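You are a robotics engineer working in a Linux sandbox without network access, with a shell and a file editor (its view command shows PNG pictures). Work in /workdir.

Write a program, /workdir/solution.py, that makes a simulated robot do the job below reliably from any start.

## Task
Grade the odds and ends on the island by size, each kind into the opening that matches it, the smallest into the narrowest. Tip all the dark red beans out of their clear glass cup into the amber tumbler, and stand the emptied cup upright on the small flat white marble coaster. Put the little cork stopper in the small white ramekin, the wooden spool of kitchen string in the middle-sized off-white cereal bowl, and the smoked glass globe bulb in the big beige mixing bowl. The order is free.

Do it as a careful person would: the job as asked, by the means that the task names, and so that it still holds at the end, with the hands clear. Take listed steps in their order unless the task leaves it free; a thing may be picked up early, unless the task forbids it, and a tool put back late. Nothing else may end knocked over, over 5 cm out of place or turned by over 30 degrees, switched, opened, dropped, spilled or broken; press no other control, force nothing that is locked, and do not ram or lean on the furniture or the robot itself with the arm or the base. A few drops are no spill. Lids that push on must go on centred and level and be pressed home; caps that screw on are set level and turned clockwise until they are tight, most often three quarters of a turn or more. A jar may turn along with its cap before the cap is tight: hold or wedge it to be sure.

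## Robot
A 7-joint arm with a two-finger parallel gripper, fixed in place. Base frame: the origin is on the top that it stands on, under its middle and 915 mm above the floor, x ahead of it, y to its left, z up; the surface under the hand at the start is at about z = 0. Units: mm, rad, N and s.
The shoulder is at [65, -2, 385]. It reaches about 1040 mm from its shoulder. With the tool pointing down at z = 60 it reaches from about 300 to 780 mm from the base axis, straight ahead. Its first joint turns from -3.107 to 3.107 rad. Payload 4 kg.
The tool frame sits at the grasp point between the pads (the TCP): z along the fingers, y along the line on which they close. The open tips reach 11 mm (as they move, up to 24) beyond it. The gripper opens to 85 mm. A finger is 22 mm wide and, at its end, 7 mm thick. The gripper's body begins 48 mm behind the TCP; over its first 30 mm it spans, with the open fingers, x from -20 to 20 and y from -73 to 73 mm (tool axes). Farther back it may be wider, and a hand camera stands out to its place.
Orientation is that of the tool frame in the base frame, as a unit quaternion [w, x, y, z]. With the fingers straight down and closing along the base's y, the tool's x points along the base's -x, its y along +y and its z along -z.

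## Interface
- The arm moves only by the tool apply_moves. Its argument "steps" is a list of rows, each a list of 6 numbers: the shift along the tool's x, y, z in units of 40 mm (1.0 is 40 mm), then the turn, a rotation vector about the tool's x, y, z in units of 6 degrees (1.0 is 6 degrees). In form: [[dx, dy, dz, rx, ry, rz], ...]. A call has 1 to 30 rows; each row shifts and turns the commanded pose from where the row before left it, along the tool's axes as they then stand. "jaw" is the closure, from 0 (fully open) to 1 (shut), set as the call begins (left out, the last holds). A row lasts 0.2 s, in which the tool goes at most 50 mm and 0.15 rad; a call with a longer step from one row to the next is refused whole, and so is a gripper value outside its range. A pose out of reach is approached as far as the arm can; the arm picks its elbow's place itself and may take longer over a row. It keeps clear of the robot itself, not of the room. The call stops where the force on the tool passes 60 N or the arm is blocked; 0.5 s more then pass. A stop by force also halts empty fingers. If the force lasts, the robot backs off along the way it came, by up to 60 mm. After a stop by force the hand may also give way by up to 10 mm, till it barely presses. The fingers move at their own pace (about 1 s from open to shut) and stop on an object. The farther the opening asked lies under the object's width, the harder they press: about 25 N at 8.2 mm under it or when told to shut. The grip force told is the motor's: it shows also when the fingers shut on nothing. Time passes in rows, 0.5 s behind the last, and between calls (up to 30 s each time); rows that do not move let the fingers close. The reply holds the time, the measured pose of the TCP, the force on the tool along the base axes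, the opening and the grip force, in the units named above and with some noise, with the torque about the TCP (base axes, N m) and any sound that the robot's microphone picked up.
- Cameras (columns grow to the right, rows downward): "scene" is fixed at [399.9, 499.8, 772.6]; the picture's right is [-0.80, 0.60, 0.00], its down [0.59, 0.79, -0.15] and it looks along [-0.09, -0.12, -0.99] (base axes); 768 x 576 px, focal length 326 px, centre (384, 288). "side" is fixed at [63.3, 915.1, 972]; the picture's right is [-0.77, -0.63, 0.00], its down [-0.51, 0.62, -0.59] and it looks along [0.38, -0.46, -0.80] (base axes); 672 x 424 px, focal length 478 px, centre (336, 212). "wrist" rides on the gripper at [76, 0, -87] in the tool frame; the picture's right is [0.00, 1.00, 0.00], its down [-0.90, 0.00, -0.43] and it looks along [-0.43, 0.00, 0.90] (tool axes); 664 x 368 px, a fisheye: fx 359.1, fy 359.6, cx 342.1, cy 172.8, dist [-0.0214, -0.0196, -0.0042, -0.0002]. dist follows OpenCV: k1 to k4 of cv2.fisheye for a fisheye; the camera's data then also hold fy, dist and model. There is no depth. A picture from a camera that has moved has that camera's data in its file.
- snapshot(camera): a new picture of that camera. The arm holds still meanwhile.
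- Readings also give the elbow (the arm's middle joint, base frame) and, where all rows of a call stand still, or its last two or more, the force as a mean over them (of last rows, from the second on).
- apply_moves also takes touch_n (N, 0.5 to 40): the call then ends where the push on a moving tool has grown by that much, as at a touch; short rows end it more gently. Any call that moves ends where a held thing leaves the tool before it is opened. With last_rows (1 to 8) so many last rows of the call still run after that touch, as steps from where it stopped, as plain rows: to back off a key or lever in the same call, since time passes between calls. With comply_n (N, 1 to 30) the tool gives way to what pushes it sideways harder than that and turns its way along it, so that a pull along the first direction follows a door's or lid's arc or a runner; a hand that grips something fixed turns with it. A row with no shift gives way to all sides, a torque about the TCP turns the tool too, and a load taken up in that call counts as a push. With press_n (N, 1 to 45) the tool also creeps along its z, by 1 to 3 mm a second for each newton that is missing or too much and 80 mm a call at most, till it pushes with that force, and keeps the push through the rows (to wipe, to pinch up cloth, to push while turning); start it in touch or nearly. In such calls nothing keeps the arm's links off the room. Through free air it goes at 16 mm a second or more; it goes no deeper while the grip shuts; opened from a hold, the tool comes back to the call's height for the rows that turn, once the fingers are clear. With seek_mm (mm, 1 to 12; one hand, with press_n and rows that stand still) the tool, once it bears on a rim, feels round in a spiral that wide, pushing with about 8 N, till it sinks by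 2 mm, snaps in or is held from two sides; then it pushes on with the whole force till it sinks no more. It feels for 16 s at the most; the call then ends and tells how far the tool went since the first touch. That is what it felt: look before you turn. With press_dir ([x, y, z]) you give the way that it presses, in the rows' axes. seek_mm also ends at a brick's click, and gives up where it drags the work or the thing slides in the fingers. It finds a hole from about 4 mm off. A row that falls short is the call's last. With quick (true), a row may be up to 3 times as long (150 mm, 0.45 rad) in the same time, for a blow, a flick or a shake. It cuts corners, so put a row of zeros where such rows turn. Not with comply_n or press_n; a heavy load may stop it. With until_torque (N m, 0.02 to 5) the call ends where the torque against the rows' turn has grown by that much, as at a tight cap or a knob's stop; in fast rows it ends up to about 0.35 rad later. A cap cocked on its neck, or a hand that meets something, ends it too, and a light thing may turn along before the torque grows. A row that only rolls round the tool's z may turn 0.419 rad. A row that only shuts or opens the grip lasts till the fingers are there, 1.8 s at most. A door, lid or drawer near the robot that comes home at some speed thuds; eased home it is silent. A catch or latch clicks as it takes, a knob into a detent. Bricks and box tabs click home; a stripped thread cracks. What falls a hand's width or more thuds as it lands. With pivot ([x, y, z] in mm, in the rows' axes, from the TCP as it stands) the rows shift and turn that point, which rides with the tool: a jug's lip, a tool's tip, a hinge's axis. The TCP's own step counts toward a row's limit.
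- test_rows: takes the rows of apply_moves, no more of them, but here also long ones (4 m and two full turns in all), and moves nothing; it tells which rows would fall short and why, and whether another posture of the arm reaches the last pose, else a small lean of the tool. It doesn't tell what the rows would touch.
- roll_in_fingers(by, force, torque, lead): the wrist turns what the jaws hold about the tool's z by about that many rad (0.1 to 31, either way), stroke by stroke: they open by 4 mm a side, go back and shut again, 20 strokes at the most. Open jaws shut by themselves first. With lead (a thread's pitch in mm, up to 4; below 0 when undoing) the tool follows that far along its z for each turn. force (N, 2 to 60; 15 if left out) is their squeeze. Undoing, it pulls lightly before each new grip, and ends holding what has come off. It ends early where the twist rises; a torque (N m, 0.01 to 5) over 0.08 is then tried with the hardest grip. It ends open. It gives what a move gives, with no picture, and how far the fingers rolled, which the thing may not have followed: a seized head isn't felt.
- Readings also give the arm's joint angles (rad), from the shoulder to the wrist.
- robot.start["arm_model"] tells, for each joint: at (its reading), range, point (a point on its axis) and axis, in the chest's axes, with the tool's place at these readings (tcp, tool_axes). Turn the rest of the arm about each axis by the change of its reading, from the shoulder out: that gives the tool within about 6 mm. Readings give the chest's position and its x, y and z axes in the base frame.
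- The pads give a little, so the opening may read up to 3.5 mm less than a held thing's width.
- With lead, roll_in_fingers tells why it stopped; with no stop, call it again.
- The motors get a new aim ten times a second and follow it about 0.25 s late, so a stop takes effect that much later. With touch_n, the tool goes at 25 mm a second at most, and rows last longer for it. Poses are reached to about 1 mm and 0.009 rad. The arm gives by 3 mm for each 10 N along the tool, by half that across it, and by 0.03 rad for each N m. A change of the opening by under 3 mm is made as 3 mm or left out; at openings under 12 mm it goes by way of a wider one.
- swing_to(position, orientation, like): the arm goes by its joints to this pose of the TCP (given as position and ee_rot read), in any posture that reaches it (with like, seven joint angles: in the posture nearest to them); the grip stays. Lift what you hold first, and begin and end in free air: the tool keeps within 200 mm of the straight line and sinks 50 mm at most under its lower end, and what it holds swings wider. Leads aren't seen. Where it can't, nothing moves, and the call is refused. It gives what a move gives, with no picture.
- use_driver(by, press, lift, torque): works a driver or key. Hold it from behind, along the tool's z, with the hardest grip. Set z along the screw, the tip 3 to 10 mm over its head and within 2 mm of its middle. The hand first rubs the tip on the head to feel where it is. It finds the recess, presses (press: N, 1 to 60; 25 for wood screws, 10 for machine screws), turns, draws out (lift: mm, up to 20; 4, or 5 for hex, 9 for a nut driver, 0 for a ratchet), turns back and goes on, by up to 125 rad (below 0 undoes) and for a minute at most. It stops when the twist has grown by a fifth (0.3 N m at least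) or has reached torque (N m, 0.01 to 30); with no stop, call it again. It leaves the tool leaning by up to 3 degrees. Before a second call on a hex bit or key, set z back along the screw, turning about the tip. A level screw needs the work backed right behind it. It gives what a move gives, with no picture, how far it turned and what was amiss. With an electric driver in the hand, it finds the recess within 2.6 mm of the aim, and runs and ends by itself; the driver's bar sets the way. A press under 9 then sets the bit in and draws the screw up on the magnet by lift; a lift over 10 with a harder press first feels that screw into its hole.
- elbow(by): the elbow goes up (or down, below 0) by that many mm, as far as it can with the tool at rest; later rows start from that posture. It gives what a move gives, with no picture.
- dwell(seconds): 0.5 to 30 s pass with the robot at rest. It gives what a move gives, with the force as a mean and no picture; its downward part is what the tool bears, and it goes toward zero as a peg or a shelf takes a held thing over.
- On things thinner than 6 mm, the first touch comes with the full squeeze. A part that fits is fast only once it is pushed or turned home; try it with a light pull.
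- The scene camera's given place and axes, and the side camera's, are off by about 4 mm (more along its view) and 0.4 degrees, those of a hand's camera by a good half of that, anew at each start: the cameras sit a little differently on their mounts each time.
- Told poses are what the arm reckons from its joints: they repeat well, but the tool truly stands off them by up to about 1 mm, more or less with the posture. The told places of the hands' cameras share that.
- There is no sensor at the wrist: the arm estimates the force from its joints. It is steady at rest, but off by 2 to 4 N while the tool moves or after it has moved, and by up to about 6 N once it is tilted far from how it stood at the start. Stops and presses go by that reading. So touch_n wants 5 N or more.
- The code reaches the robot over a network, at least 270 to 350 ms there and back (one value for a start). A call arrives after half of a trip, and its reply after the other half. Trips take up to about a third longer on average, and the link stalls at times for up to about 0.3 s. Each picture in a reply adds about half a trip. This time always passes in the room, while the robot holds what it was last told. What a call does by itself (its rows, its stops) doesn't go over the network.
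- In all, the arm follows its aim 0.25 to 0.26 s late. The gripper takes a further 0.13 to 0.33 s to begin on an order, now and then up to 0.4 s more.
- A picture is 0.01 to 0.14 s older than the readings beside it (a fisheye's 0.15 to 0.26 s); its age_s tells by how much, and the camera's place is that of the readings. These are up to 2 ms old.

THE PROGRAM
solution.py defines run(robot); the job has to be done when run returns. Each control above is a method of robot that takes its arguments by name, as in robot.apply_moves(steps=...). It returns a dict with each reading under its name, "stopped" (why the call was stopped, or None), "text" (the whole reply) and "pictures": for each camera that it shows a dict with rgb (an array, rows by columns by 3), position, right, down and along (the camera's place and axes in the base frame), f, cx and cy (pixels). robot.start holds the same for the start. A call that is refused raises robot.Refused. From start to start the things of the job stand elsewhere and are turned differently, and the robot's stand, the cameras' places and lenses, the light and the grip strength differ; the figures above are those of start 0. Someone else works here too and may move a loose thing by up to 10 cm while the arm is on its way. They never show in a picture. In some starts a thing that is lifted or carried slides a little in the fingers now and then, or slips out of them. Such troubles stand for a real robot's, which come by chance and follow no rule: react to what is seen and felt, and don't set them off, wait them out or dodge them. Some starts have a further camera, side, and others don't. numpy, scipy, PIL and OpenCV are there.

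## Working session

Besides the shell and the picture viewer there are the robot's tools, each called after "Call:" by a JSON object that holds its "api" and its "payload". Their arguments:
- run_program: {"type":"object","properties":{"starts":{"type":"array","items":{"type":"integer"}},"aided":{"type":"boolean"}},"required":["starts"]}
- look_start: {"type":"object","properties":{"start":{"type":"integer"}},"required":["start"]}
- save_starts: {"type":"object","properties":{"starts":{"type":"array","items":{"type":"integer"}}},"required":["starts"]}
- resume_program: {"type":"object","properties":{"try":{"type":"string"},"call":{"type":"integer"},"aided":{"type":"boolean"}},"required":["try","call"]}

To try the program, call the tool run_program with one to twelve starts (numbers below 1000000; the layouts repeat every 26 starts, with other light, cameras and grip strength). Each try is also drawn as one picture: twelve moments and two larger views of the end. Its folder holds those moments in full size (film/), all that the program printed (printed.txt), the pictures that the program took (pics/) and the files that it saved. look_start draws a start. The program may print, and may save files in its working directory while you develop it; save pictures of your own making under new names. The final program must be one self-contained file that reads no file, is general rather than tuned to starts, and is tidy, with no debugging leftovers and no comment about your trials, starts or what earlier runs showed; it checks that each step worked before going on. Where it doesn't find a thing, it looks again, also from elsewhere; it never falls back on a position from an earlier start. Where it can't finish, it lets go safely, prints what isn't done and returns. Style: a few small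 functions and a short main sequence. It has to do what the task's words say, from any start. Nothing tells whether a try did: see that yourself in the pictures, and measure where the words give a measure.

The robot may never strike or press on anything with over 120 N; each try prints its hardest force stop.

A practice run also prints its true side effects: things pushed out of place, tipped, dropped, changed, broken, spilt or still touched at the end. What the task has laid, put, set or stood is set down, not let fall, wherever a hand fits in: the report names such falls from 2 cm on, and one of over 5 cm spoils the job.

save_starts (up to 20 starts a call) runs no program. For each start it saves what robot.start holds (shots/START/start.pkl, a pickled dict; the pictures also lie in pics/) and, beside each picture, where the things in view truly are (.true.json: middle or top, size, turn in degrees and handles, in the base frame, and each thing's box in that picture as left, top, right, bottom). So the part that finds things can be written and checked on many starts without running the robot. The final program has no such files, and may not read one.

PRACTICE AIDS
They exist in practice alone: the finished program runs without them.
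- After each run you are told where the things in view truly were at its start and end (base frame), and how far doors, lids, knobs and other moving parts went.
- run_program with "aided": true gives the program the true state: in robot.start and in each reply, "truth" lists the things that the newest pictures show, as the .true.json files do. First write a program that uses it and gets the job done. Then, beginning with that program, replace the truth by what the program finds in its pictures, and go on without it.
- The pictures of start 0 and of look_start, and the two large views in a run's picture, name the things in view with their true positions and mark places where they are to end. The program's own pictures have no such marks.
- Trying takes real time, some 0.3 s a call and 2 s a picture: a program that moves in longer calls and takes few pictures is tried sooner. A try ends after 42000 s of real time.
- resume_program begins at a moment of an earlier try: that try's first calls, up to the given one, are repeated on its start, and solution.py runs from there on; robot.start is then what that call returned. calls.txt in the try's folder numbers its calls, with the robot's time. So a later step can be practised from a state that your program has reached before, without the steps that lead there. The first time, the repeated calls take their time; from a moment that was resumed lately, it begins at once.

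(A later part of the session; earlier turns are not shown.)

View /workdir/runs/053_start858017/film.png

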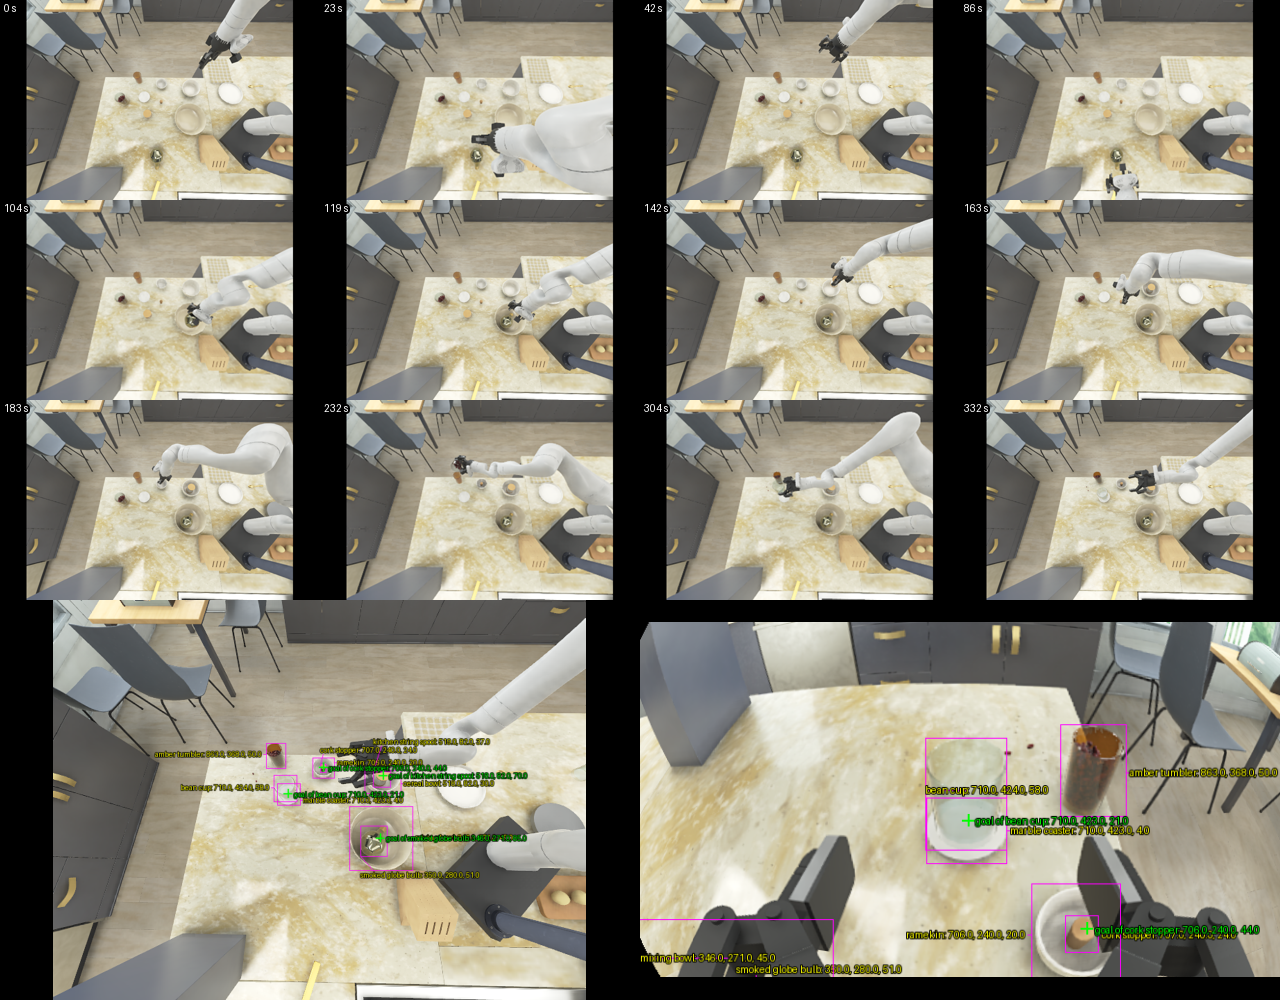

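View /workdir/v/a.png

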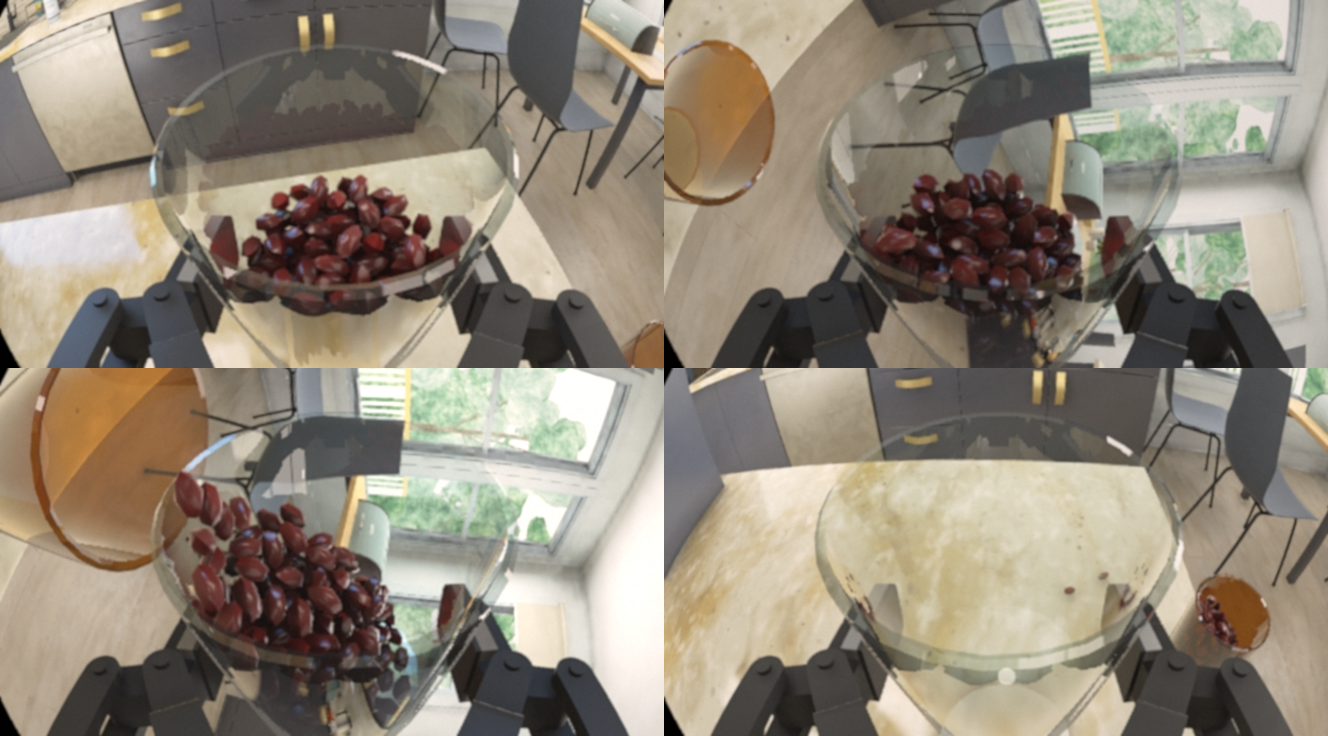

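View /workdir/runs/053_start832014/film.png

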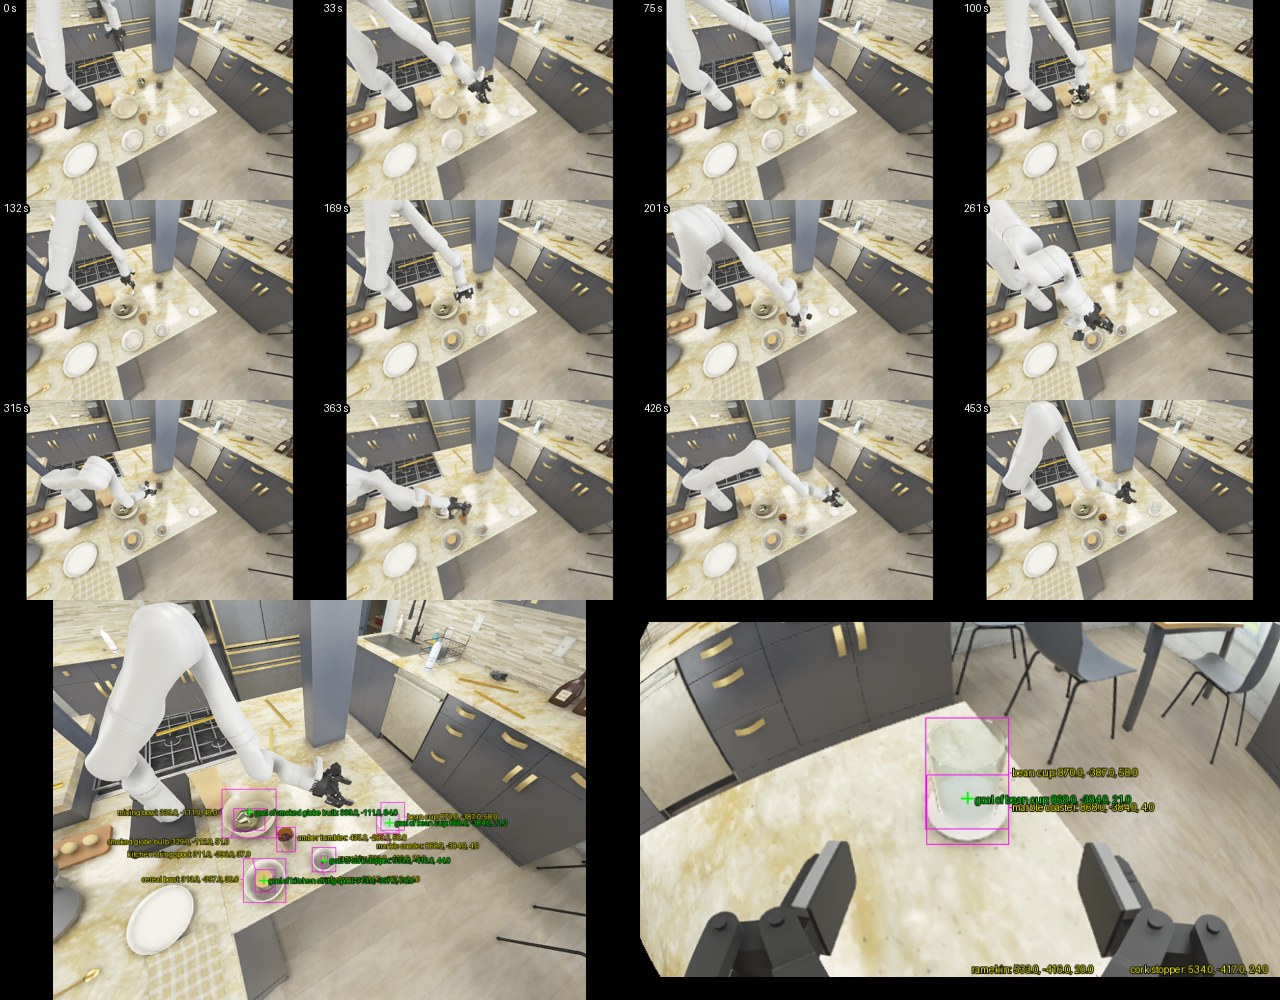

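```bash
cd /workdir && cat src/d_sight.py
```

```text
# ---------------------------------------------------------------- pictures

def tones_against(rgb, ground):
    """Lightness, yellowness and redness against those of some pixels, and the lightness that is mere glare."""
    red, green, blue = np.moveaxis(np.log(rgb + 10), -1, 0)
    light, yellow, reddish = (red + green + blue) / 3, green - blue, red - 1.3 * green + 0.3 * blue
    level, unclipped = np.median(light[ground]), rgb.max(2) <= max(GLARE, np.percentile(rgb[ground].max(1), 2))
    yellow -= np.median(yellow[ground & unclipped])
    reddish -= np.median(reddish[ground & unclipped])
    reddish[~unclipped] = 0.28 * np.maximum(yellow[~unclipped], 0)  # where red is clipped, yellow is taken for tan
    return np.dstack([light - level, yellow, reddish]), np.log(GLARE + 10) - level


class View:
    """A picture as tones against the marble, less what some balls hide."""

    def __init__(self, picture, hiding=()):
        self.lens, self.on_hand = picture, "dist" in picture
        self.pose = frame(picture["position"], np.array([picture["right"], picture["down"], picture["along"]]).T)
        rgb = cv2.GaussianBlur(picture["rgb"].astype(np.float32), (0, 0), 0.7)
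        clear = (cv2.blur(rgb, (9, 9)).max(2) > 6).astype(np.uint8)
        for ball in hiding:
            ray = ball[:3] - self.pose[:3, 3]
            if unit(ray) @ self.pose[:3, 2] > 0.3:
                size = picture["f"] * np.arcsin(min(ball[3] / np.linalg.norm(ray), 1))
                cv2.circle(clear, self.pixels(ball[:3]).astype(int).tolist(), int(size), 0, -1)
        tones, self.glare = tones_against(rgb, clear > 0)
        self.layers = np.dstack([tones, cv2.erode(clear, np.ones((9, 9)))]).astype(np.float32)

    def moved(self, pose):
        view = copy.copy(self)
        view.pose = pose
        return view

    def within(self, pose):
        """The view with places given in the axes of a pose."""
        return self.moved(np.linalg.inv(pose) @ self.pose)

    def pixels(self, points):
        lens = self.lens
        x, y, z = np.moveaxis(((points - self.pose[:3, 3]) @ self.pose[:3, :3]).astype(np.float32), -1, 0)
        scale = 1 / np.maximum(z, 1)
        if self.on_hand:
            out = np.hypot(x, y) + 1e-6
            angle = np.minimum(np.arctan2(out, z), 1.3)
            scale = angle * np.polyval(np.float32([*lens["dist"][::-1], 1]), angle * angle) / out
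        return np.stack([lens["cx"] + lens["f"] * x * scale, lens["cy"] + lens.get("fy", lens["f"]) * y * scale], -1)

    def line_through(self, point, heights):
        """The places at some heights that lie behind or before a point in the picture."""
        ray = point - self.pose[:3, 3]
        return point + np.outer(heights - point[2], ray / ray[2])

    def sample(self, points):
        """The tones at a sheet of points, and which of them are in sight."""
        layers = cv2.remap(self.layers, self.pixels(points).astype(np.float32), None, cv2.INTER_LINEAR)
        return layers[..., :3], layers[..., 3]


def likeness(tones, colour):
    """How well tones lie within a colour's ranges, from 0 to 1."""
    low, high = np.float32(colour).T
    return np.clip(0.5 + np.minimum(tones - low, high - tones) / np.float32([0.12, 0.04, 0.024]), 0, 1).prod(-1)


def spread(layer, kernel):
    return cv2.filter2D(layer, -1, kernel, borderType=cv2.BORDER_CONSTANT)


def ring_match(view, places, step, radius, height):
    """How much of a level circle round each place shows as an edge, and how much of it is in sight."""
    x, y, _ = np.moveaxis(grid((0, 0), radius + 2.5 * step, step), -1, 0)
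    ring, doubled = np.exp(-((np.hypot(x, y) - radius) / step) ** 2), 2 * np.arctan2(y, x)
    ring /= ring.sum()
    tones, seen = view.sample(places + height * UP)
    gx, gy = (cv2.Sobel(tones * np.float32([1, 1.5, 2]), -1, *order, scale=1 / 8) for order in ((1, 0), (0, 1)))
    washed_out = np.float32(cv2.erode(tones[..., 0], np.ones((3, 3))) > view.glare)
    seen = cv2.erode(seen, np.ones((3, 3))) * (1 - 0.7 * washed_out)
    scale = seen / ((gx * gx + gy * gy).sum(-1) + 0.012 ** 2)
    match = spread((gx * gx - gy * gy).sum(-1) * scale, ring * np.cos(doubled))
    match += spread((2 * gx * gy).sum(-1) * scale, ring * np.sin(doubled))
    if not view.on_hand:
        match = cv2.dilate(match, np.ones((5, 5)))
    return match, spread(seen, ring)


def colour_match(view, places, step, radius, height, colour):
    """How much of a level disc round each place has a colour, and how much of it is in sight."""
    disc = np.float32(apart(grid((0, 0), radius, step), 0 * UP) < radius)
    tones, seen = view.sample(places + height * UP)
    return [spread(layer, disc / disc.sum()) for layer in (likeness(tones, colour) * seen, seen)]


def evidence(views, kind, places, step):
    """For each place, the share of a thing's top edge and of its colour that the views show there."""
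    edge, edge_seen, colour, colour_seen = sum(
        (1 if view.on_hand else 0.4) * np.array([
            *ring_match(view, places, step, kind.radius, kind.height),
            *colour_match(view, places, step, 0.8 * kind.radius, kind.level, kind.colour)])
        for view in views)
    doubt = 0.15 * np.sqrt(len(views))
    return np.maximum(edge, 0) / (edge_seen + doubt), colour / (colour_seen + doubt)


def summit(score, places):
    """The highest score, and the middle of the peak that has it."""
    top = np.unravel_index(score.argmax(), score.shape)
    weight = np.maximum(score - 0.85 * score[top], 1e-9) * (apart(places, places[top]) < 5)
    return float(score[top]), np.tensordot(weight, places, 2) / weight.sum()


def colour_share(views, places, colour):
    """For each place, the share of the views in which it shows a colour."""
    samples = [view.sample(places) for view in views]
    shown = sum(likeness(tones, colour) * seen for tones, seen in samples)
    return shown / (sum(seen for _, seen in samples) + 0.15 * np.sqrt(len(views)))


def free_for(name, places, taken):
    """At which places a thing can be, given the places of others: clear of them, or one in the other's hollow."""
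    free = np.ones(places.shape[:-1], bool)
    for other, place in taken.items():
        small, large = sorted((name, other), key=lambda thing: thing in HOLLOW)
        inside = HOLLOW.get(large, 0) - KINDS[small].radius if small in (BULB, SPOOL, CORK) else 0
        distance = apart(places, place)
        free &= (distance < inside) | (distance > KINDS[name].radius + KINDS[other].radius - 8)
    return free


def search(views, kind, centre, reach, step, taken):
    """How well a thing shows within reach of a centre, and its likeliest place beside the places taken."""
    places = grid(centre, reach + kind.radius + 4 * step, step)
    edge, colour = evidence(views, kind, places, step)
    allowed = free_for(kind.name, places, taken) & (apart(places, centre) < reach)
    return summit(edge * (0.15 + colour) * allowed, places)


def pinpoint(views, kind, near, reach=12):
    """How well a thing's top edge shows close to a place, and exactly where."""
    step = np.clip(min(np.linalg.norm(view.pose[:3, 3] - near - kind.height * UP) for view in views) / 330, 0.4, 1.3)
    places = grid(near, reach + kind.radius + 4 * step, step)
    edge, seen = sum(np.array(ring_match(view, places, step, kind.radius, kind.height)) for view in views)
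    return summit(edge / (seen + 0.15) * (apart(places, near) < reach), places)


def lying_pose(views, name, near, reach, step, taken):
    """How well a thing shows on its side within reach of a pose, and its own pose, with x along its axis."""
    (level, _, patches), places = LYING[name], grid(near[:3, 3], reach + 40, step)
    allowed = free_for(name, places, taken) & (apart(places, near[:3, 3]) < reach)
    shares = {colour: colour_share(views, places + level * UP, colour) for colour in {patch[2] for patch in patches}}
    fits = []
    for axes in near[:3, :3] @ yaw(deg(np.arange(-90, 90, 5 * step))):
        score, offsets = allowed, (grid((0, 0), 38, step) @ axes)[..., :2]
        for middle, half, colour, wanted in patches:
            box = np.clip((half - np.abs(offsets - middle)) / step + 0.5, 0, 1).prod(-1)
            share = spread(shares[colour], box / box.sum())
            score = score * (share if wanted else (1 - share) ** 2)
        fits.append((*summit(score, places), axes))
    score, place, axes = max(fits, key=lambda fit: fit[0])
    return score, frame(place, axes)


def camera_offset(views, places):
    """The error in the hand camera's mounting that makes its views agree on where the rims are."""
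    sightings = []
    for view in views:
        for name in places.keys() - {BULB}:
            score, place = pinpoint([view], KINDS[name], places[name], 15)
            if score > 0.4:
                sightings.append((name, view.pose, place + KINDS[name].height * UP))
    if len(sightings) < 10:
        return np.eye(4)
    names, poses, rims = map(np.array, zip(*sightings))
    rays = np.einsum("nij,ni->nj", poses[:, :3, :3], rims - poses[:, :3, 3])
    same = names[:, None] == names

    def offset(values):
        return frame(values[:3], turn(values[3:], 1 / 500))

    def misses(values):
        cameras = poses @ offset(values)
        lines = np.einsum("nij,nj->ni", cameras[:, :3, :3], rays)
        points = cameras[:, :3, 3] + lines * ((rims - cameras[:, :3, 3]) / lines)[:, 2:]
        return np.r_[(points - same @ points / same.sum(1, keepdims=True)).ravel(), values / 2.5]

    return offset(least_squares(misses, np.zeros(6), loss="soft_l1").x)


def find_things(views, kinds, centre, reach, taken):
    """The places of those of the things that the views show, standing or on their sides."""
    found = {}
    for kind in kinds:
        score, place = search(views, kind, centre, reach, 3, taken | found)
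        if score > kind.least:
            found[kind.name] = place
        elif kind.name in LYING:
            score, pose = lying_pose(views, kind.name, frame(centre), reach, 3, taken | found)
            if score > LYING[kind.name].least:
                found[kind.name] = pose[:3, 3]
    return found


def bulb_outline(view, poses):
    """For poses of the bulb (origin in the globe, cap along -x): the contrast round its globe and
    along its neck, each with the number of its points that are in sight."""
    centre, axis = poses[:, None, :3, 3], poses[:, None, :3, 0]
    ray = unit(centre - view.pose[:3, 3])
    across = unit(np.cross(axis, ray))
    angles, lengths = deg(np.linspace(-125, 125, 36))[:, None], np.tile(np.linspace(-92, -54, 11), 2)[:, None]
    outward = np.cos(angles) * np.cross(ray, across) + np.sin(angles) * across
    sides = np.repeat([1, -1], 11)[:, None] * across
    globe = centre + KINDS[BULB].radius * outward
    neck = centre + lengths * axis + np.interp(lengths, *zip(*BULB_NECK)) * sides
    sums = []
    for points, normals, tone in ((globe, 2 * outward, (-7, 7, 0)), (neck, 3 * sides, (-1, 10, 0))):
        (inside, seen), (outside, also_seen) = view.sample(points - normals), view.sample(points + normals)
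        contrast = np.tanh((inside - outside) @ np.float32(tone))
        sums.append([(contrast * seen * also_seen).sum(1), (seen * also_seen).sum(1)])
    return np.array(sums)


def bulb_pose(views, near, swing):
    """How well the bulb's outline shows close to a pose, turned by up to a swing, and the pose that fits it."""
    for half, step, turns in ((15, 3, np.arange(-swing, swing + 0.01, 0.07)), (4, 1, np.linspace(-0.09, 0.09, 13))):
        places = grid(near[:3, 3], half, step).reshape(-1, 1, 3) + KINDS[BULB].height * UP
        poses = frame(places, yaw(turns) @ near[:3, :3]).reshape(-1, 4, 4)
        sums = sum(bulb_outline(view, poses) for view in views)
        scores = (sums[:, 0] / (sums[:, 1] + 4)).mean(0)
        near = poses[scores.argmax()]
    return scores.max(), near


def lying_bulb(views, near):
    """The pose of the bulb close to a place: down on its cap unless clearly level, or None if it stands cap up."""
    (on_cap, tilted), (on_globe, level) = (bulb_pose(views, frame(near, nod(-tilt)), np.pi) for tilt in (BULB_TILT, 0))
    if bulb_pose(views, frame(near, nod(np.pi / 2)), 0)[0] > max(on_cap, on_globe):
        return None
    return level if on_globe > on_cap + 0.07 else tilted


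def cup_slip(view, cup, swivels):
    """How the held cup has slid from a pose and swivelled between the pads, as its rim shows it."""
    rim, fits = frame(KINDS[CUP].height * UP), []
    for slide, swivel in itertools.product(range(-42, 15, 2), swivels):
        tilt = rim @ frame(axes=nod(deg(swivel))) @ np.linalg.inv(rim)
        score, place = pinpoint([view.within(cup @ frame(slide * UP) @ tilt)], KINDS[CUP], 0 * UP)
        fits.append((score - 0.002 * abs(slide) - 0.006 * abs(swivel), frame(beyond(place + slide * UP, 2)) @ tilt))
    score, slip = max(fits, key=lambda fit: fit[0])
    return slip if score > 0.25 else np.eye(4)


def coloured_area(view, pose, radius, colour):
    """The square millimetres of a disc round a pose that show a colour."""
    places = grid((0, 0), radius, 1)
    tones, seen = view.within(pose).sample(places)
    return ((likeness(tones, colour) > 0.5) * seen * (apart(places, 0 * UP) < radius)).sum()


def bare_top(views, places):
    """Which places show the same veins in two views, so that nothing stands on them."""
    veins = []
    for view in views:
        tones, seen = view.sample(places)
        layer = tones[..., 1] - 0.5 * tones[..., 0]
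        layer = cv2.GaussianBlur(layer, (0, 0), 1) - cv2.GaussianBlur(layer, (0, 0), 4)
        veins.append(cv2.erode(seen, np.ones((9, 9))) * layer / np.sqrt(cv2.blur(layer * layer, (9, 9)) + 0.004 ** 2))
    return np.any([cv2.blur(a * b, (15, 15)) > 0.55 for a, b in itertools.combinations(veins, 2)], 0)


def tall_clutter(views, centre, taken):
    """Tubes round what else stands on the top: wooden things are knife-block high, dark ones may be walls."""
    places = grid(centre, 680, 2.5)
    unknown = ~bare_top([view for view in views if view.on_hand], places) & (apart(places, 0 * UP) > 200)
    for name, place in taken.items():
        unknown &= apart(places, place) > KINDS[name].radius + 10
    tubes = []
    for colour, top, nearest in ((WOOD, 190, 0), (DARK, 450, 450)):
        share = colour_share(views, places + 110 * UP, colour)
        solid = np.uint8(unknown & (share > 0.55) & (apart(places, 0 * UP) > nearest))
        solid = cv2.dilate(cv2.erode(solid, np.ones((15, 15))), np.ones((21, 21)))
        tubes += [(x, y, 0, 24, top) for x, y, _ in places[::12, ::12][solid[::12, ::12] > 0]]
    return tubes
```

```bash
cd /workdir && cat src/e_scene.py; cat dev.py devsol.py pv.py | head -120
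```

```text
# ---------------------------------------------------------------- the scene

# From where the island is looked over: bearing from the middle of the things, radius, height, pitch, twist.
OUTLOOKS = [(turn_by, 450, 370, deg(70), 0) for turn_by in (-0.6, -0.2, 0.2, 0.6)]
OUTLOOKS += [(0.4, 580, 340, deg(70), -1.4)]
OUTLOOKS += [(turn_by, 650, 330, deg(50), 0) for turn_by in (0.45, 0.15, -0.15, -0.45)]
OUTLOOKS += [(-0.4, 580, 340, deg(70), 1.4)]


class Scene:
    """Where the things stand, as they were last seen."""

    def __init__(self, arm):
        self.arm, self.mount = arm, np.eye(4)
        self.poses, self.clutter = {}, []
        self.filled, self.lying, self.poured = set(), set(), False
        self.doubted = set()  # missed by a close look
        self.unmoved = set()  # missed by a close look, but then found in the same place from elsewhere

    def kind(self, name):
        if name in self.filled and name in HOLLOW:
            return KINDS[name]._replace(colour=ANY_COLOUR)
        return EMPTY_CUP if name == CUP and self.poured else KINDS[name]

    def place(self, name):
        return self.poses[name][:3, 3] * (1, 1, 0)

    def places(self, *skip):
        return {name: self.place(name) for name in self.poses if name not in skip}

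    def support(self, place):
        """The bowl or the coaster under a place, if there is one."""
        known = [name for name in FLOOR if name in self.poses]
        return next((name for name in known if apart(place, self.place(name)) < KINDS[name].radius), None)

    def obstacles(self, *skip):
        tubes = list(self.clutter)
        for name in self.poses.keys() - set(skip):
            kind, (x, y, z) = KINDS[name], self.poses[name][:3, 3]
            if name == BULB and name in self.lying:
                tubes += [(x, y, 0, 46, 90), (*carried(self.poses[name], np.array([(-72, 0, 0)]))[0, :2], 0, 26, 45)]
            elif name in {BULB} | self.filled & {MIXING} and BULB not in self.lying:
                tubes.append((x, y, 0, kind.radius + 1, BULB_LENGTH + FLOOR[MIXING]))
            elif name in self.filled:
                tubes.append((x, y, 0, kind.radius + 1, kind.height + 8))
            else:
                tubes.append((x, y, HOLLOW.get(name, 0), kind.radius + 1, z + kind.height + 1))
        return tubes

    def look(self, load=()):
        """A view from the hand, without the fingers and the balls of a load."""
        fingers = [(x, y, z, 1.35 * radius + 2) for x, y, z, radius in hand_balls(self.arm.opening) if z > -85]
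        hiding = np.array([*fingers, *load])
        hiding[:, :3] = carried(self.arm.pose, hiding[:, :3])
        view = View(self.arm.robot.snapshot(camera="wrist")["pictures"]["wrist"], hiding)
        return view.moved(view.pose @ self.mount)

    def fixed_views(self):
        robot = self.arm.robot
        cameras = ("scene", "side") if "side" in robot.start["pictures"] else ("scene",)
        return [View(robot.snapshot(camera=camera)["pictures"][camera]) for camera in cameras]

    def middle_bearing(self, views):
        """The bearing of the middle of the things, from a rough search if they are not known yet."""
        places = self.places().values()
        if len(places) < 5:
            ahead = self.arm.foot + 600 * heading(self.arm.bearing(self.arm.pose[:3, 3]))
            places = [search(views, kind, ahead, 750, 5, {})[1] for kind in KINDS.values() if kind.name != CORK]
        return np.median([self.arm.bearing(place) for place in places])

    def tour(self, bearing, farther):
        """Views of the island from each outlook that the empty hand gets to."""
        views = []
        for turn_by, radius, height, pitch, twist in OUTLOOKS:
            place = self.arm.foot + (radius + farther) * heading(bearing + turn_by) + height * UP
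            pose = frame(place, aim(bearing + turn_by, pitch) @ yaw(twist))
            if not views:
                self.arm.rise(300)
                self.arm.swing(pose, self.arm.posture(pose))
            with contextlib.suppress(Setback):
                self.arm.travel(pose, hand_balls(85), self.obstacles())
                views.append(self.look())
        self.arm.lift_elbow()
        return views

    def calibrated(self, views, places):
        """Work out how the hand camera sits on its mount, and correct its views by that."""
        offset = camera_offset(views, places)
        self.mount = self.mount @ offset
        return [view.moved(view.pose @ offset) for view in views]

    def survey(self, names, needed):
        """Look the island over for the named things, and again from elsewhere while a needed one is missing."""
        kinds, fixed, moving = [self.kind(name) for name in names], self.fixed_views(), []
        bearing = self.middle_bearing(fixed + [self.look()])
        for shift, farther in ((0, 0), (0.35, 40), (-0.35, -60)):
            moving += self.tour(bearing + shift, farther)
            fixed += self.fixed_views()
            where = self.arm.foot + 620 * heading(bearing + shift), 620 + 400 * abs(shift), self.places(*names)
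            moving = self.calibrated(moving, find_things(moving + fixed, kinds, *where))
            found = find_things(moving + fixed, kinds, *where)
            for name, target in PLACE_FOR.items():
                if name in found and self.support(found[name]) == target:
                    found[target] = self.place(target)  # the thing covers it
            if found.keys() >= needed:
                break
        for name, place in found.items():
            self.settle(name, moving, place)
        self.clutter = tall_clutter(moving + fixed, self.arm.foot + 560 * heading(bearing), self.places())
        for name in needed - found.keys():
            self.poses.pop(name, None)

    def fit(self, name, views, near):
        """How well a thing shows close to a pose, and its exact pose."""
        floor, place = frame(near[2, 3] * UP), near[:3, 3] * (1, 1, 0)
        if name == BULB and name in self.lying:
            return bulb_pose(views, near, 0)
        views = [view.within(floor) for view in views]
        if name in self.lying:
            score, pose = lying_pose(views, name, frame(place, near[:3, :3]), 16, 1, {})
            return score, floor @ pose
        score, place = pinpoint(views, KINDS[name], place, 14)
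        return score, floor @ frame(place)

    def settle(self, name, views, near):
        """Note a thing's exact pose from views that show it near a place."""
        floor = frame(FLOOR.get(self.support(near), 0) * (name in PLACE_FOR) * UP)
        pose = lying_bulb(views, near) if name == BULB else None
        toppled = name in LYING and search(views, KINDS[name], near, 15, 3, {})[0] < 0.8 * KINDS[name].least
        self.lying.discard(name)
        if toppled or pose is not None:
            self.lying.add(name)
        if pose is None:
            pose = self.fit(name, views, floor @ frame(near))[1]
        if name not in self.poses or np.abs(pose - self.poses[name]).max() > 6:
            self.unmoved.discard(name)
        elif name in self.doubted:
            self.unmoved.add(name)
        self.doubted.discard(name)
        self.poses[name] = pose

    def look_round(self, name, balls, load=()):
        """Find one thing again from three sides above its last place, wider apart to see past a load."""
        kind, near, views = self.kind(name), self.place(name), []
        pitch = deg(np.interp(apart(near, self.arm.foot), (450, 950), (75, 40)))
        above = frame(near + 80 * UP, aim(self.arm.bearing(near), pitch))
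        self.arm.lift_elbow()
        for aside in (-220, 0, 220) if len(load) else (-150, 0, 150):
            with contextlib.suppress(Setback):
                self.arm.travel(above @ frame((55, aside, -190)), balls, self.obstacles())
                views.append(self.look(load))
        if len(load):
            kind = kind._replace(least=0.75 * kind.least)
        found = find_things(views + self.fixed_views(), [kind], near, 160, self.places(name))
        if not views or not found:
            raise Setback(f"the {name} is not to be seen")
        self.settle(name, views, found[name])

    def confirm(self, name, views, slack=0):
        """Make sure that a thing is still in its place, and correct that place by what is more than the slack."""
        near = self.poses[name]
        score, pose = self.fit(name, views, near)
        if name in self.lying:
            there = score > (0.47 if name == BULB else LYING[name].least)
        else:
            views = [view.within(frame(near[2, 3] * UP)) for view in views]
            kind, others = self.kind(name), self.places(name, CUP, COASTER)
            here, around = (search(views, kind, pose[:3, 3], reach, 2, others)[0] for reach in (10, 115))
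            there = score > np.interp(here / (around + 1e-9), (0.5, 0.8, 1), (0.55, 0.34, 0.2))
        if there and apart(pose[:3, 3], near[:3, 3]) < 13:
            shift = beyond((pose - near)[:3, 3], slack)
            self.poses[name] = frame(near[:3, 3] + shift, pose[:3, :3]) if shift.any() else near
        else:
            self.doubt(name)

    def doubt(self, name):
        if name not in self.unmoved:
            self.doubted.add(name)
            raise Setback(f"the {name} is not where it was")

    def watch_glasses(self, views, within=np.inf):
        """Make sure that no view shows a tall glass away from its known place, within some distance of the hand."""
        glasses = ({TUMBLER} if self.poured else {CUP, TUMBLER}) & self.poses.keys()
        for view, name in itertools.product(views, glasses):
            kind, known = KINDS[name], self.place(name)
            score, place = search([view], kind, known, 110, 3, self.places(name))
            sight_line = view.line_through(place + kind.level * UP, np.linspace(0, kind.height, 21))
            moved = score > 0.7 * kind.least and apart(sight_line, known).min() > kind.radius
            if moved and apart(place, self.arm.pose[:3, 3]) < within:
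                self.doubt(name)

    def look_ahead(self, name, slack=0, within=np.inf):
        """Make sure of a thing's place and of the glasses before the hand goes on to it; the hand's view."""
        view = self.look()
        self.confirm(name, [view], slack)
        self.watch_glasses([view, *self.fixed_views()], within)
        return view
import sys,os,pickle,time,traceback
sys.path.insert(0,'/workdir')
import core
from core import *
NAMES={'bean cup':CUP,'amber tumbler':TUMBLER,'marble coaster':COASTER,'cork stopper':CORK,'ramekin':RAMEKIN,'kitchen string spool':SPOOL,'cereal bowl':CEREAL,'smoked globe bulb':BULB,'mixing bowl':MIXING}
np.set_printoptions(precision=1,suppress=True,linewidth=200)
class Spy:
    def __init__(s,robot): s.r=robot; s.start=robot.start; s.Refused=robot.Refused; s.shots=[]; s.moves=[]; s.T={}; s.job=None; s.n=0; s.last=robot.start; s.note(robot.start)
    def note(s,r):
        for t in r.get('truth',[]):
            n=NAMES.get(t['name'])
            if not n: continue
            if n in s.T and not(s.job and s.job.held==n) and np.linalg.norm(np.subtract(t['centre'],s.T[n]['centre']))>4 and n!=getattr(s,'was',None): print('  MOVED',n,s.T[n]['centre'],t['centre'],t.get('tilt'),'tcp',s.last['position'])
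            s.T[n]=t
        s.was=s.job and s.job.held
    def __getattr__(s,k):
        f=getattr(s.r,k)
        def g(**kw):
            s.n+=1
            try: r=f(**kw)
            except s.r.Refused as e: print('  REFUSED',k,str(e)[:150]); raise
            if k=='snapshot':
                who=[fr.name+str(fr.lineno) for fr in traceback.extract_stack()[:-1] if 'core' in fr.filename or 'solution' in fr.filename or fr.name=='run'][-2]
                r['arm']={a:b for a,b in s.last.items() if a not in('pictures','truth')}; s.shots.append((f'{s.n} {who}',kw['camera'],r))
            else:
                if r.get('stopped') and 'as much as was asked' not in str(r['stopped']): print('  STOP',s.n,str(r['stopped'])[:160],r['position'],r['force'])
                for l in r['text'].split('\n'):
                    if 'sound' in l or 'heard' in l or 'thud' in l: print('  SOUND',s.n,l[:120])
                s.last=r; s.moves.append((s.n,k,{a:b for a,b in r.items() if a not in('pictures',)}))
            s.note(r); return r
        return g
def true_place(spy,n):
    t=spy.T.get(n)
    if t is None: return None
    c=np.array(t['centre'],float)
    return c+(18*heading(deg(t['yaw']+3)) if n==BULB else 0)
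def run(robot,hook=None):
    sys.stdout=open('log.txt','w',buffering=1); spy=Spy(robot); t0=time.time()
    def wrap(cls,name,after):
        f=getattr(cls,name)
        def g(self,*a,**k):
            r=f(self,*a,**k); after(self,r,*a,**k); return r
        setattr(cls,name,g)
    def err(sc,n):
        p=true_place(spy,n); return '' if p is None or n not in sc.poses else round(float(apart(p,sc.place(n))))
    wrap(Job,'__init__',lambda j,r,*a: setattr(spy,'job',j))
    wrap(Scene,'survey',lambda sc,r,*a: print('survey',spy.n,{n[:4]:err(sc,n) for n in sc.poses},len(sc.clutter),sc.mount[:3,3]))
    wrap(Scene,'look_round',lambda sc,r,n,*a: print(' round',spy.n,n,err(sc,n)))
    wrap(Scene,'confirm',lambda sc,r,n,*a,**k: print(' ok',spy.n,n,err(sc,n)))
    wrap(Arm,'jaws',lambda a,r,o: print(' jaws',spy.n,o,a.opening))
    wrap(Job,'pick',lambda j,r,n: print('picked',spy.n,n,j.arm.opening,'pitch',round(np.degrees(np.arcsin(-min(1,(j.origin@j.grip)[2,2])*.99999))),j.arm.angles))
    wrap(Job,'pour',lambda j,r: print('poured',spy.n,j.arm.angles))
    wrap(Job,'check_placed',lambda j,r,n: print('placed',spy.n,n,spy.last['t'],spy.T.get(n,{}).get('tilt'),round(float(apart(true_place(spy,n),true_place(spy,PLACE_FOR[n])))) if n in spy.T else ''))
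    f0=core.cup_slip
    def rs(*a): r=f0(*a); print(' rim',spy.n,r[:3,3],round(np.degrees(r[0,2]))); return r
    core.cup_slip=rs
    f1=core.coloured_area
    def ca(*a): r=f1(*a); print(' area',spy.n,round(r)); return r
    core.coloured_area=ca
    wrap(Job,'set_down',lambda j,r,goal: print(' touch',spy.n,(j.arm.pose-goal)[:3,3],j.arm.opening))
    f3=Arm.merit
    def me(a,paths,*x,**k):
        r=f3(a,paths,*x,**k); who=traceback.extract_stack()[-2].name
        if who in('travel','best_from_here') and r.max()<5: print('  low',who,spy.n,round(r.max(),1))
        return r
    Arm.merit=me
    def sent(a,r,poses,*x,**k):
        e=(a.pose-np.reshape(poses,(-1,4,4))[-1])[:3,3]
        if not r and np.linalg.norm(e)>5: print('  off',spy.n,traceback.extract_stack()[-4].name,e,a.angles)
    wrap(Arm,'send',sent)
    W=[(0,0)]; f4=core.pour_path
    def ppath(t,g,way,*a,**k): W[0]=way; return f4(t,g,way,*a,**k)
    core.pour_path=ppath; dw=spy.dwell
    def dwell(**k):
        r=dw(**k); j=spy.job
        if j.held==CUP and CUP in spy.T: W.append((yaw(-W[0][1])@(spy.T[CUP]['centre']-(j.arm.pose@np.linalg.inv(j.grip)@frame(50*UP))[:3,3]-(spy.T[TUMBLER]['centre']-j.scene.place(TUMBLER)-50*UP))).round())
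        return r
    spy.dwell=dwell
    if hook: hook(spy)
    try:
        core.run(spy); j=spy.job; a=j.arm
        print('elbow',round(min(m[2]['elbow'][2] for m in spy.moves)),[l for m in spy.moves for l in m[2]['text'].split('\n') if 'leant' in l or 'out of reach' in l and m[1]!='elbow'][:2])
        if TUMBLER in j.scene.poses:
            p=j.scene.place(TUMBLER); above=frame(p+80*UP,aim(a.bearing(p),deg(np.interp(apart(p,a.foot),(450,950),(75,40))))); vs=[]
            for aside in(-150,150,0):
                with contextlib.suppress(Setback): a.reach(above@frame((55,aside,-190)),j.scene.obstacles()); vs.append(j.scene.look())
            places=grid(p,260,1.5); share=colour_share(vs,places+4*UP,BEANS)*(apart(places,p)>33)
            for v in vs: share=share*(apart(places+(v.pose[:3,3]-places)*100/v.pose[2,3],p)>34)
            k,lab,st,cen=cv2.connectedComponentsWithStats(np.uint8(share>.45))
            print('STRAYS',[(*(yaw(-W[0][1])@(places[lab==i].mean(0)-p))[:2].round().astype(int).tolist(),int(st[i,4]*2.25)) for i in range(1,k) if st[i,4]>8],'side',round(np.degrees(W[0][0])),*W[1:])
            if getattr(hook,'tour',0): j.scene.tour(j.scene.middle_bearing([]),0); j.scene.fixed_views()
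    except Exception: traceback.print_exc(file=sys.stdout); print('CRASH',file=sys.stderr)
    finally:
        print('end',spy.last['t'],round(time.time()-t0))
        for _,c,r in spy.shots:
            p=r['pictures'][c]; r['pictures']={c:{**p,'rgb':cv2.imencode('.jpg',p['rgb'][...,::-1],[1,97])[1]}}
        pickle.dump(spy.moves,open('moves.pkl','wb'))
        pickle.dump(spy.shots,open('shots.pkl','wb'))

def drop(spy):
    f=Job.carry; done=set()
    def c(j,goal):
        if j.held in(SPOOL,CORK) and j.held not in done:
            done.add(j.held); a=j.arm; P=a.pose
            a.glide(a.drawn_in(frame(P[:3,3]-20*UP,aim(a.bearing(P[:3,3])+np.random.uniform(-.6,.6),deg(35)))),30); a.jaws(85); a.jaws(0); j.check_hold()
        f(j,goal)
    Job.carry=c
import sys
sys.path.insert(0,'/workdir')
from dev import run
import json,glob
from core import *
np.set_printoptions(precision=1,suppress=True,linewidth=200)
def pic(p):
    j=json.load(open(p[:-4]+'.json')); j['rgb']=cv2.imread(p)[...,::-1].copy(); return j
def campose(j): return frame(j['position'],np.array([j['right'],j['down'],j['along']]).T)
MOUNT=frame((76,0,-87),np.array([[0,1,0],[-.903,0,-.43],[-.43,0,.903]]).T)
def tool(j): return campose(j)@np.linalg.inv(MOUNT)
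def view(j,opening,load=()):
    fingers=[(x,y,z,1.35*r+2) for x,y,z,r in hand_balls(opening) if z>-85]
```

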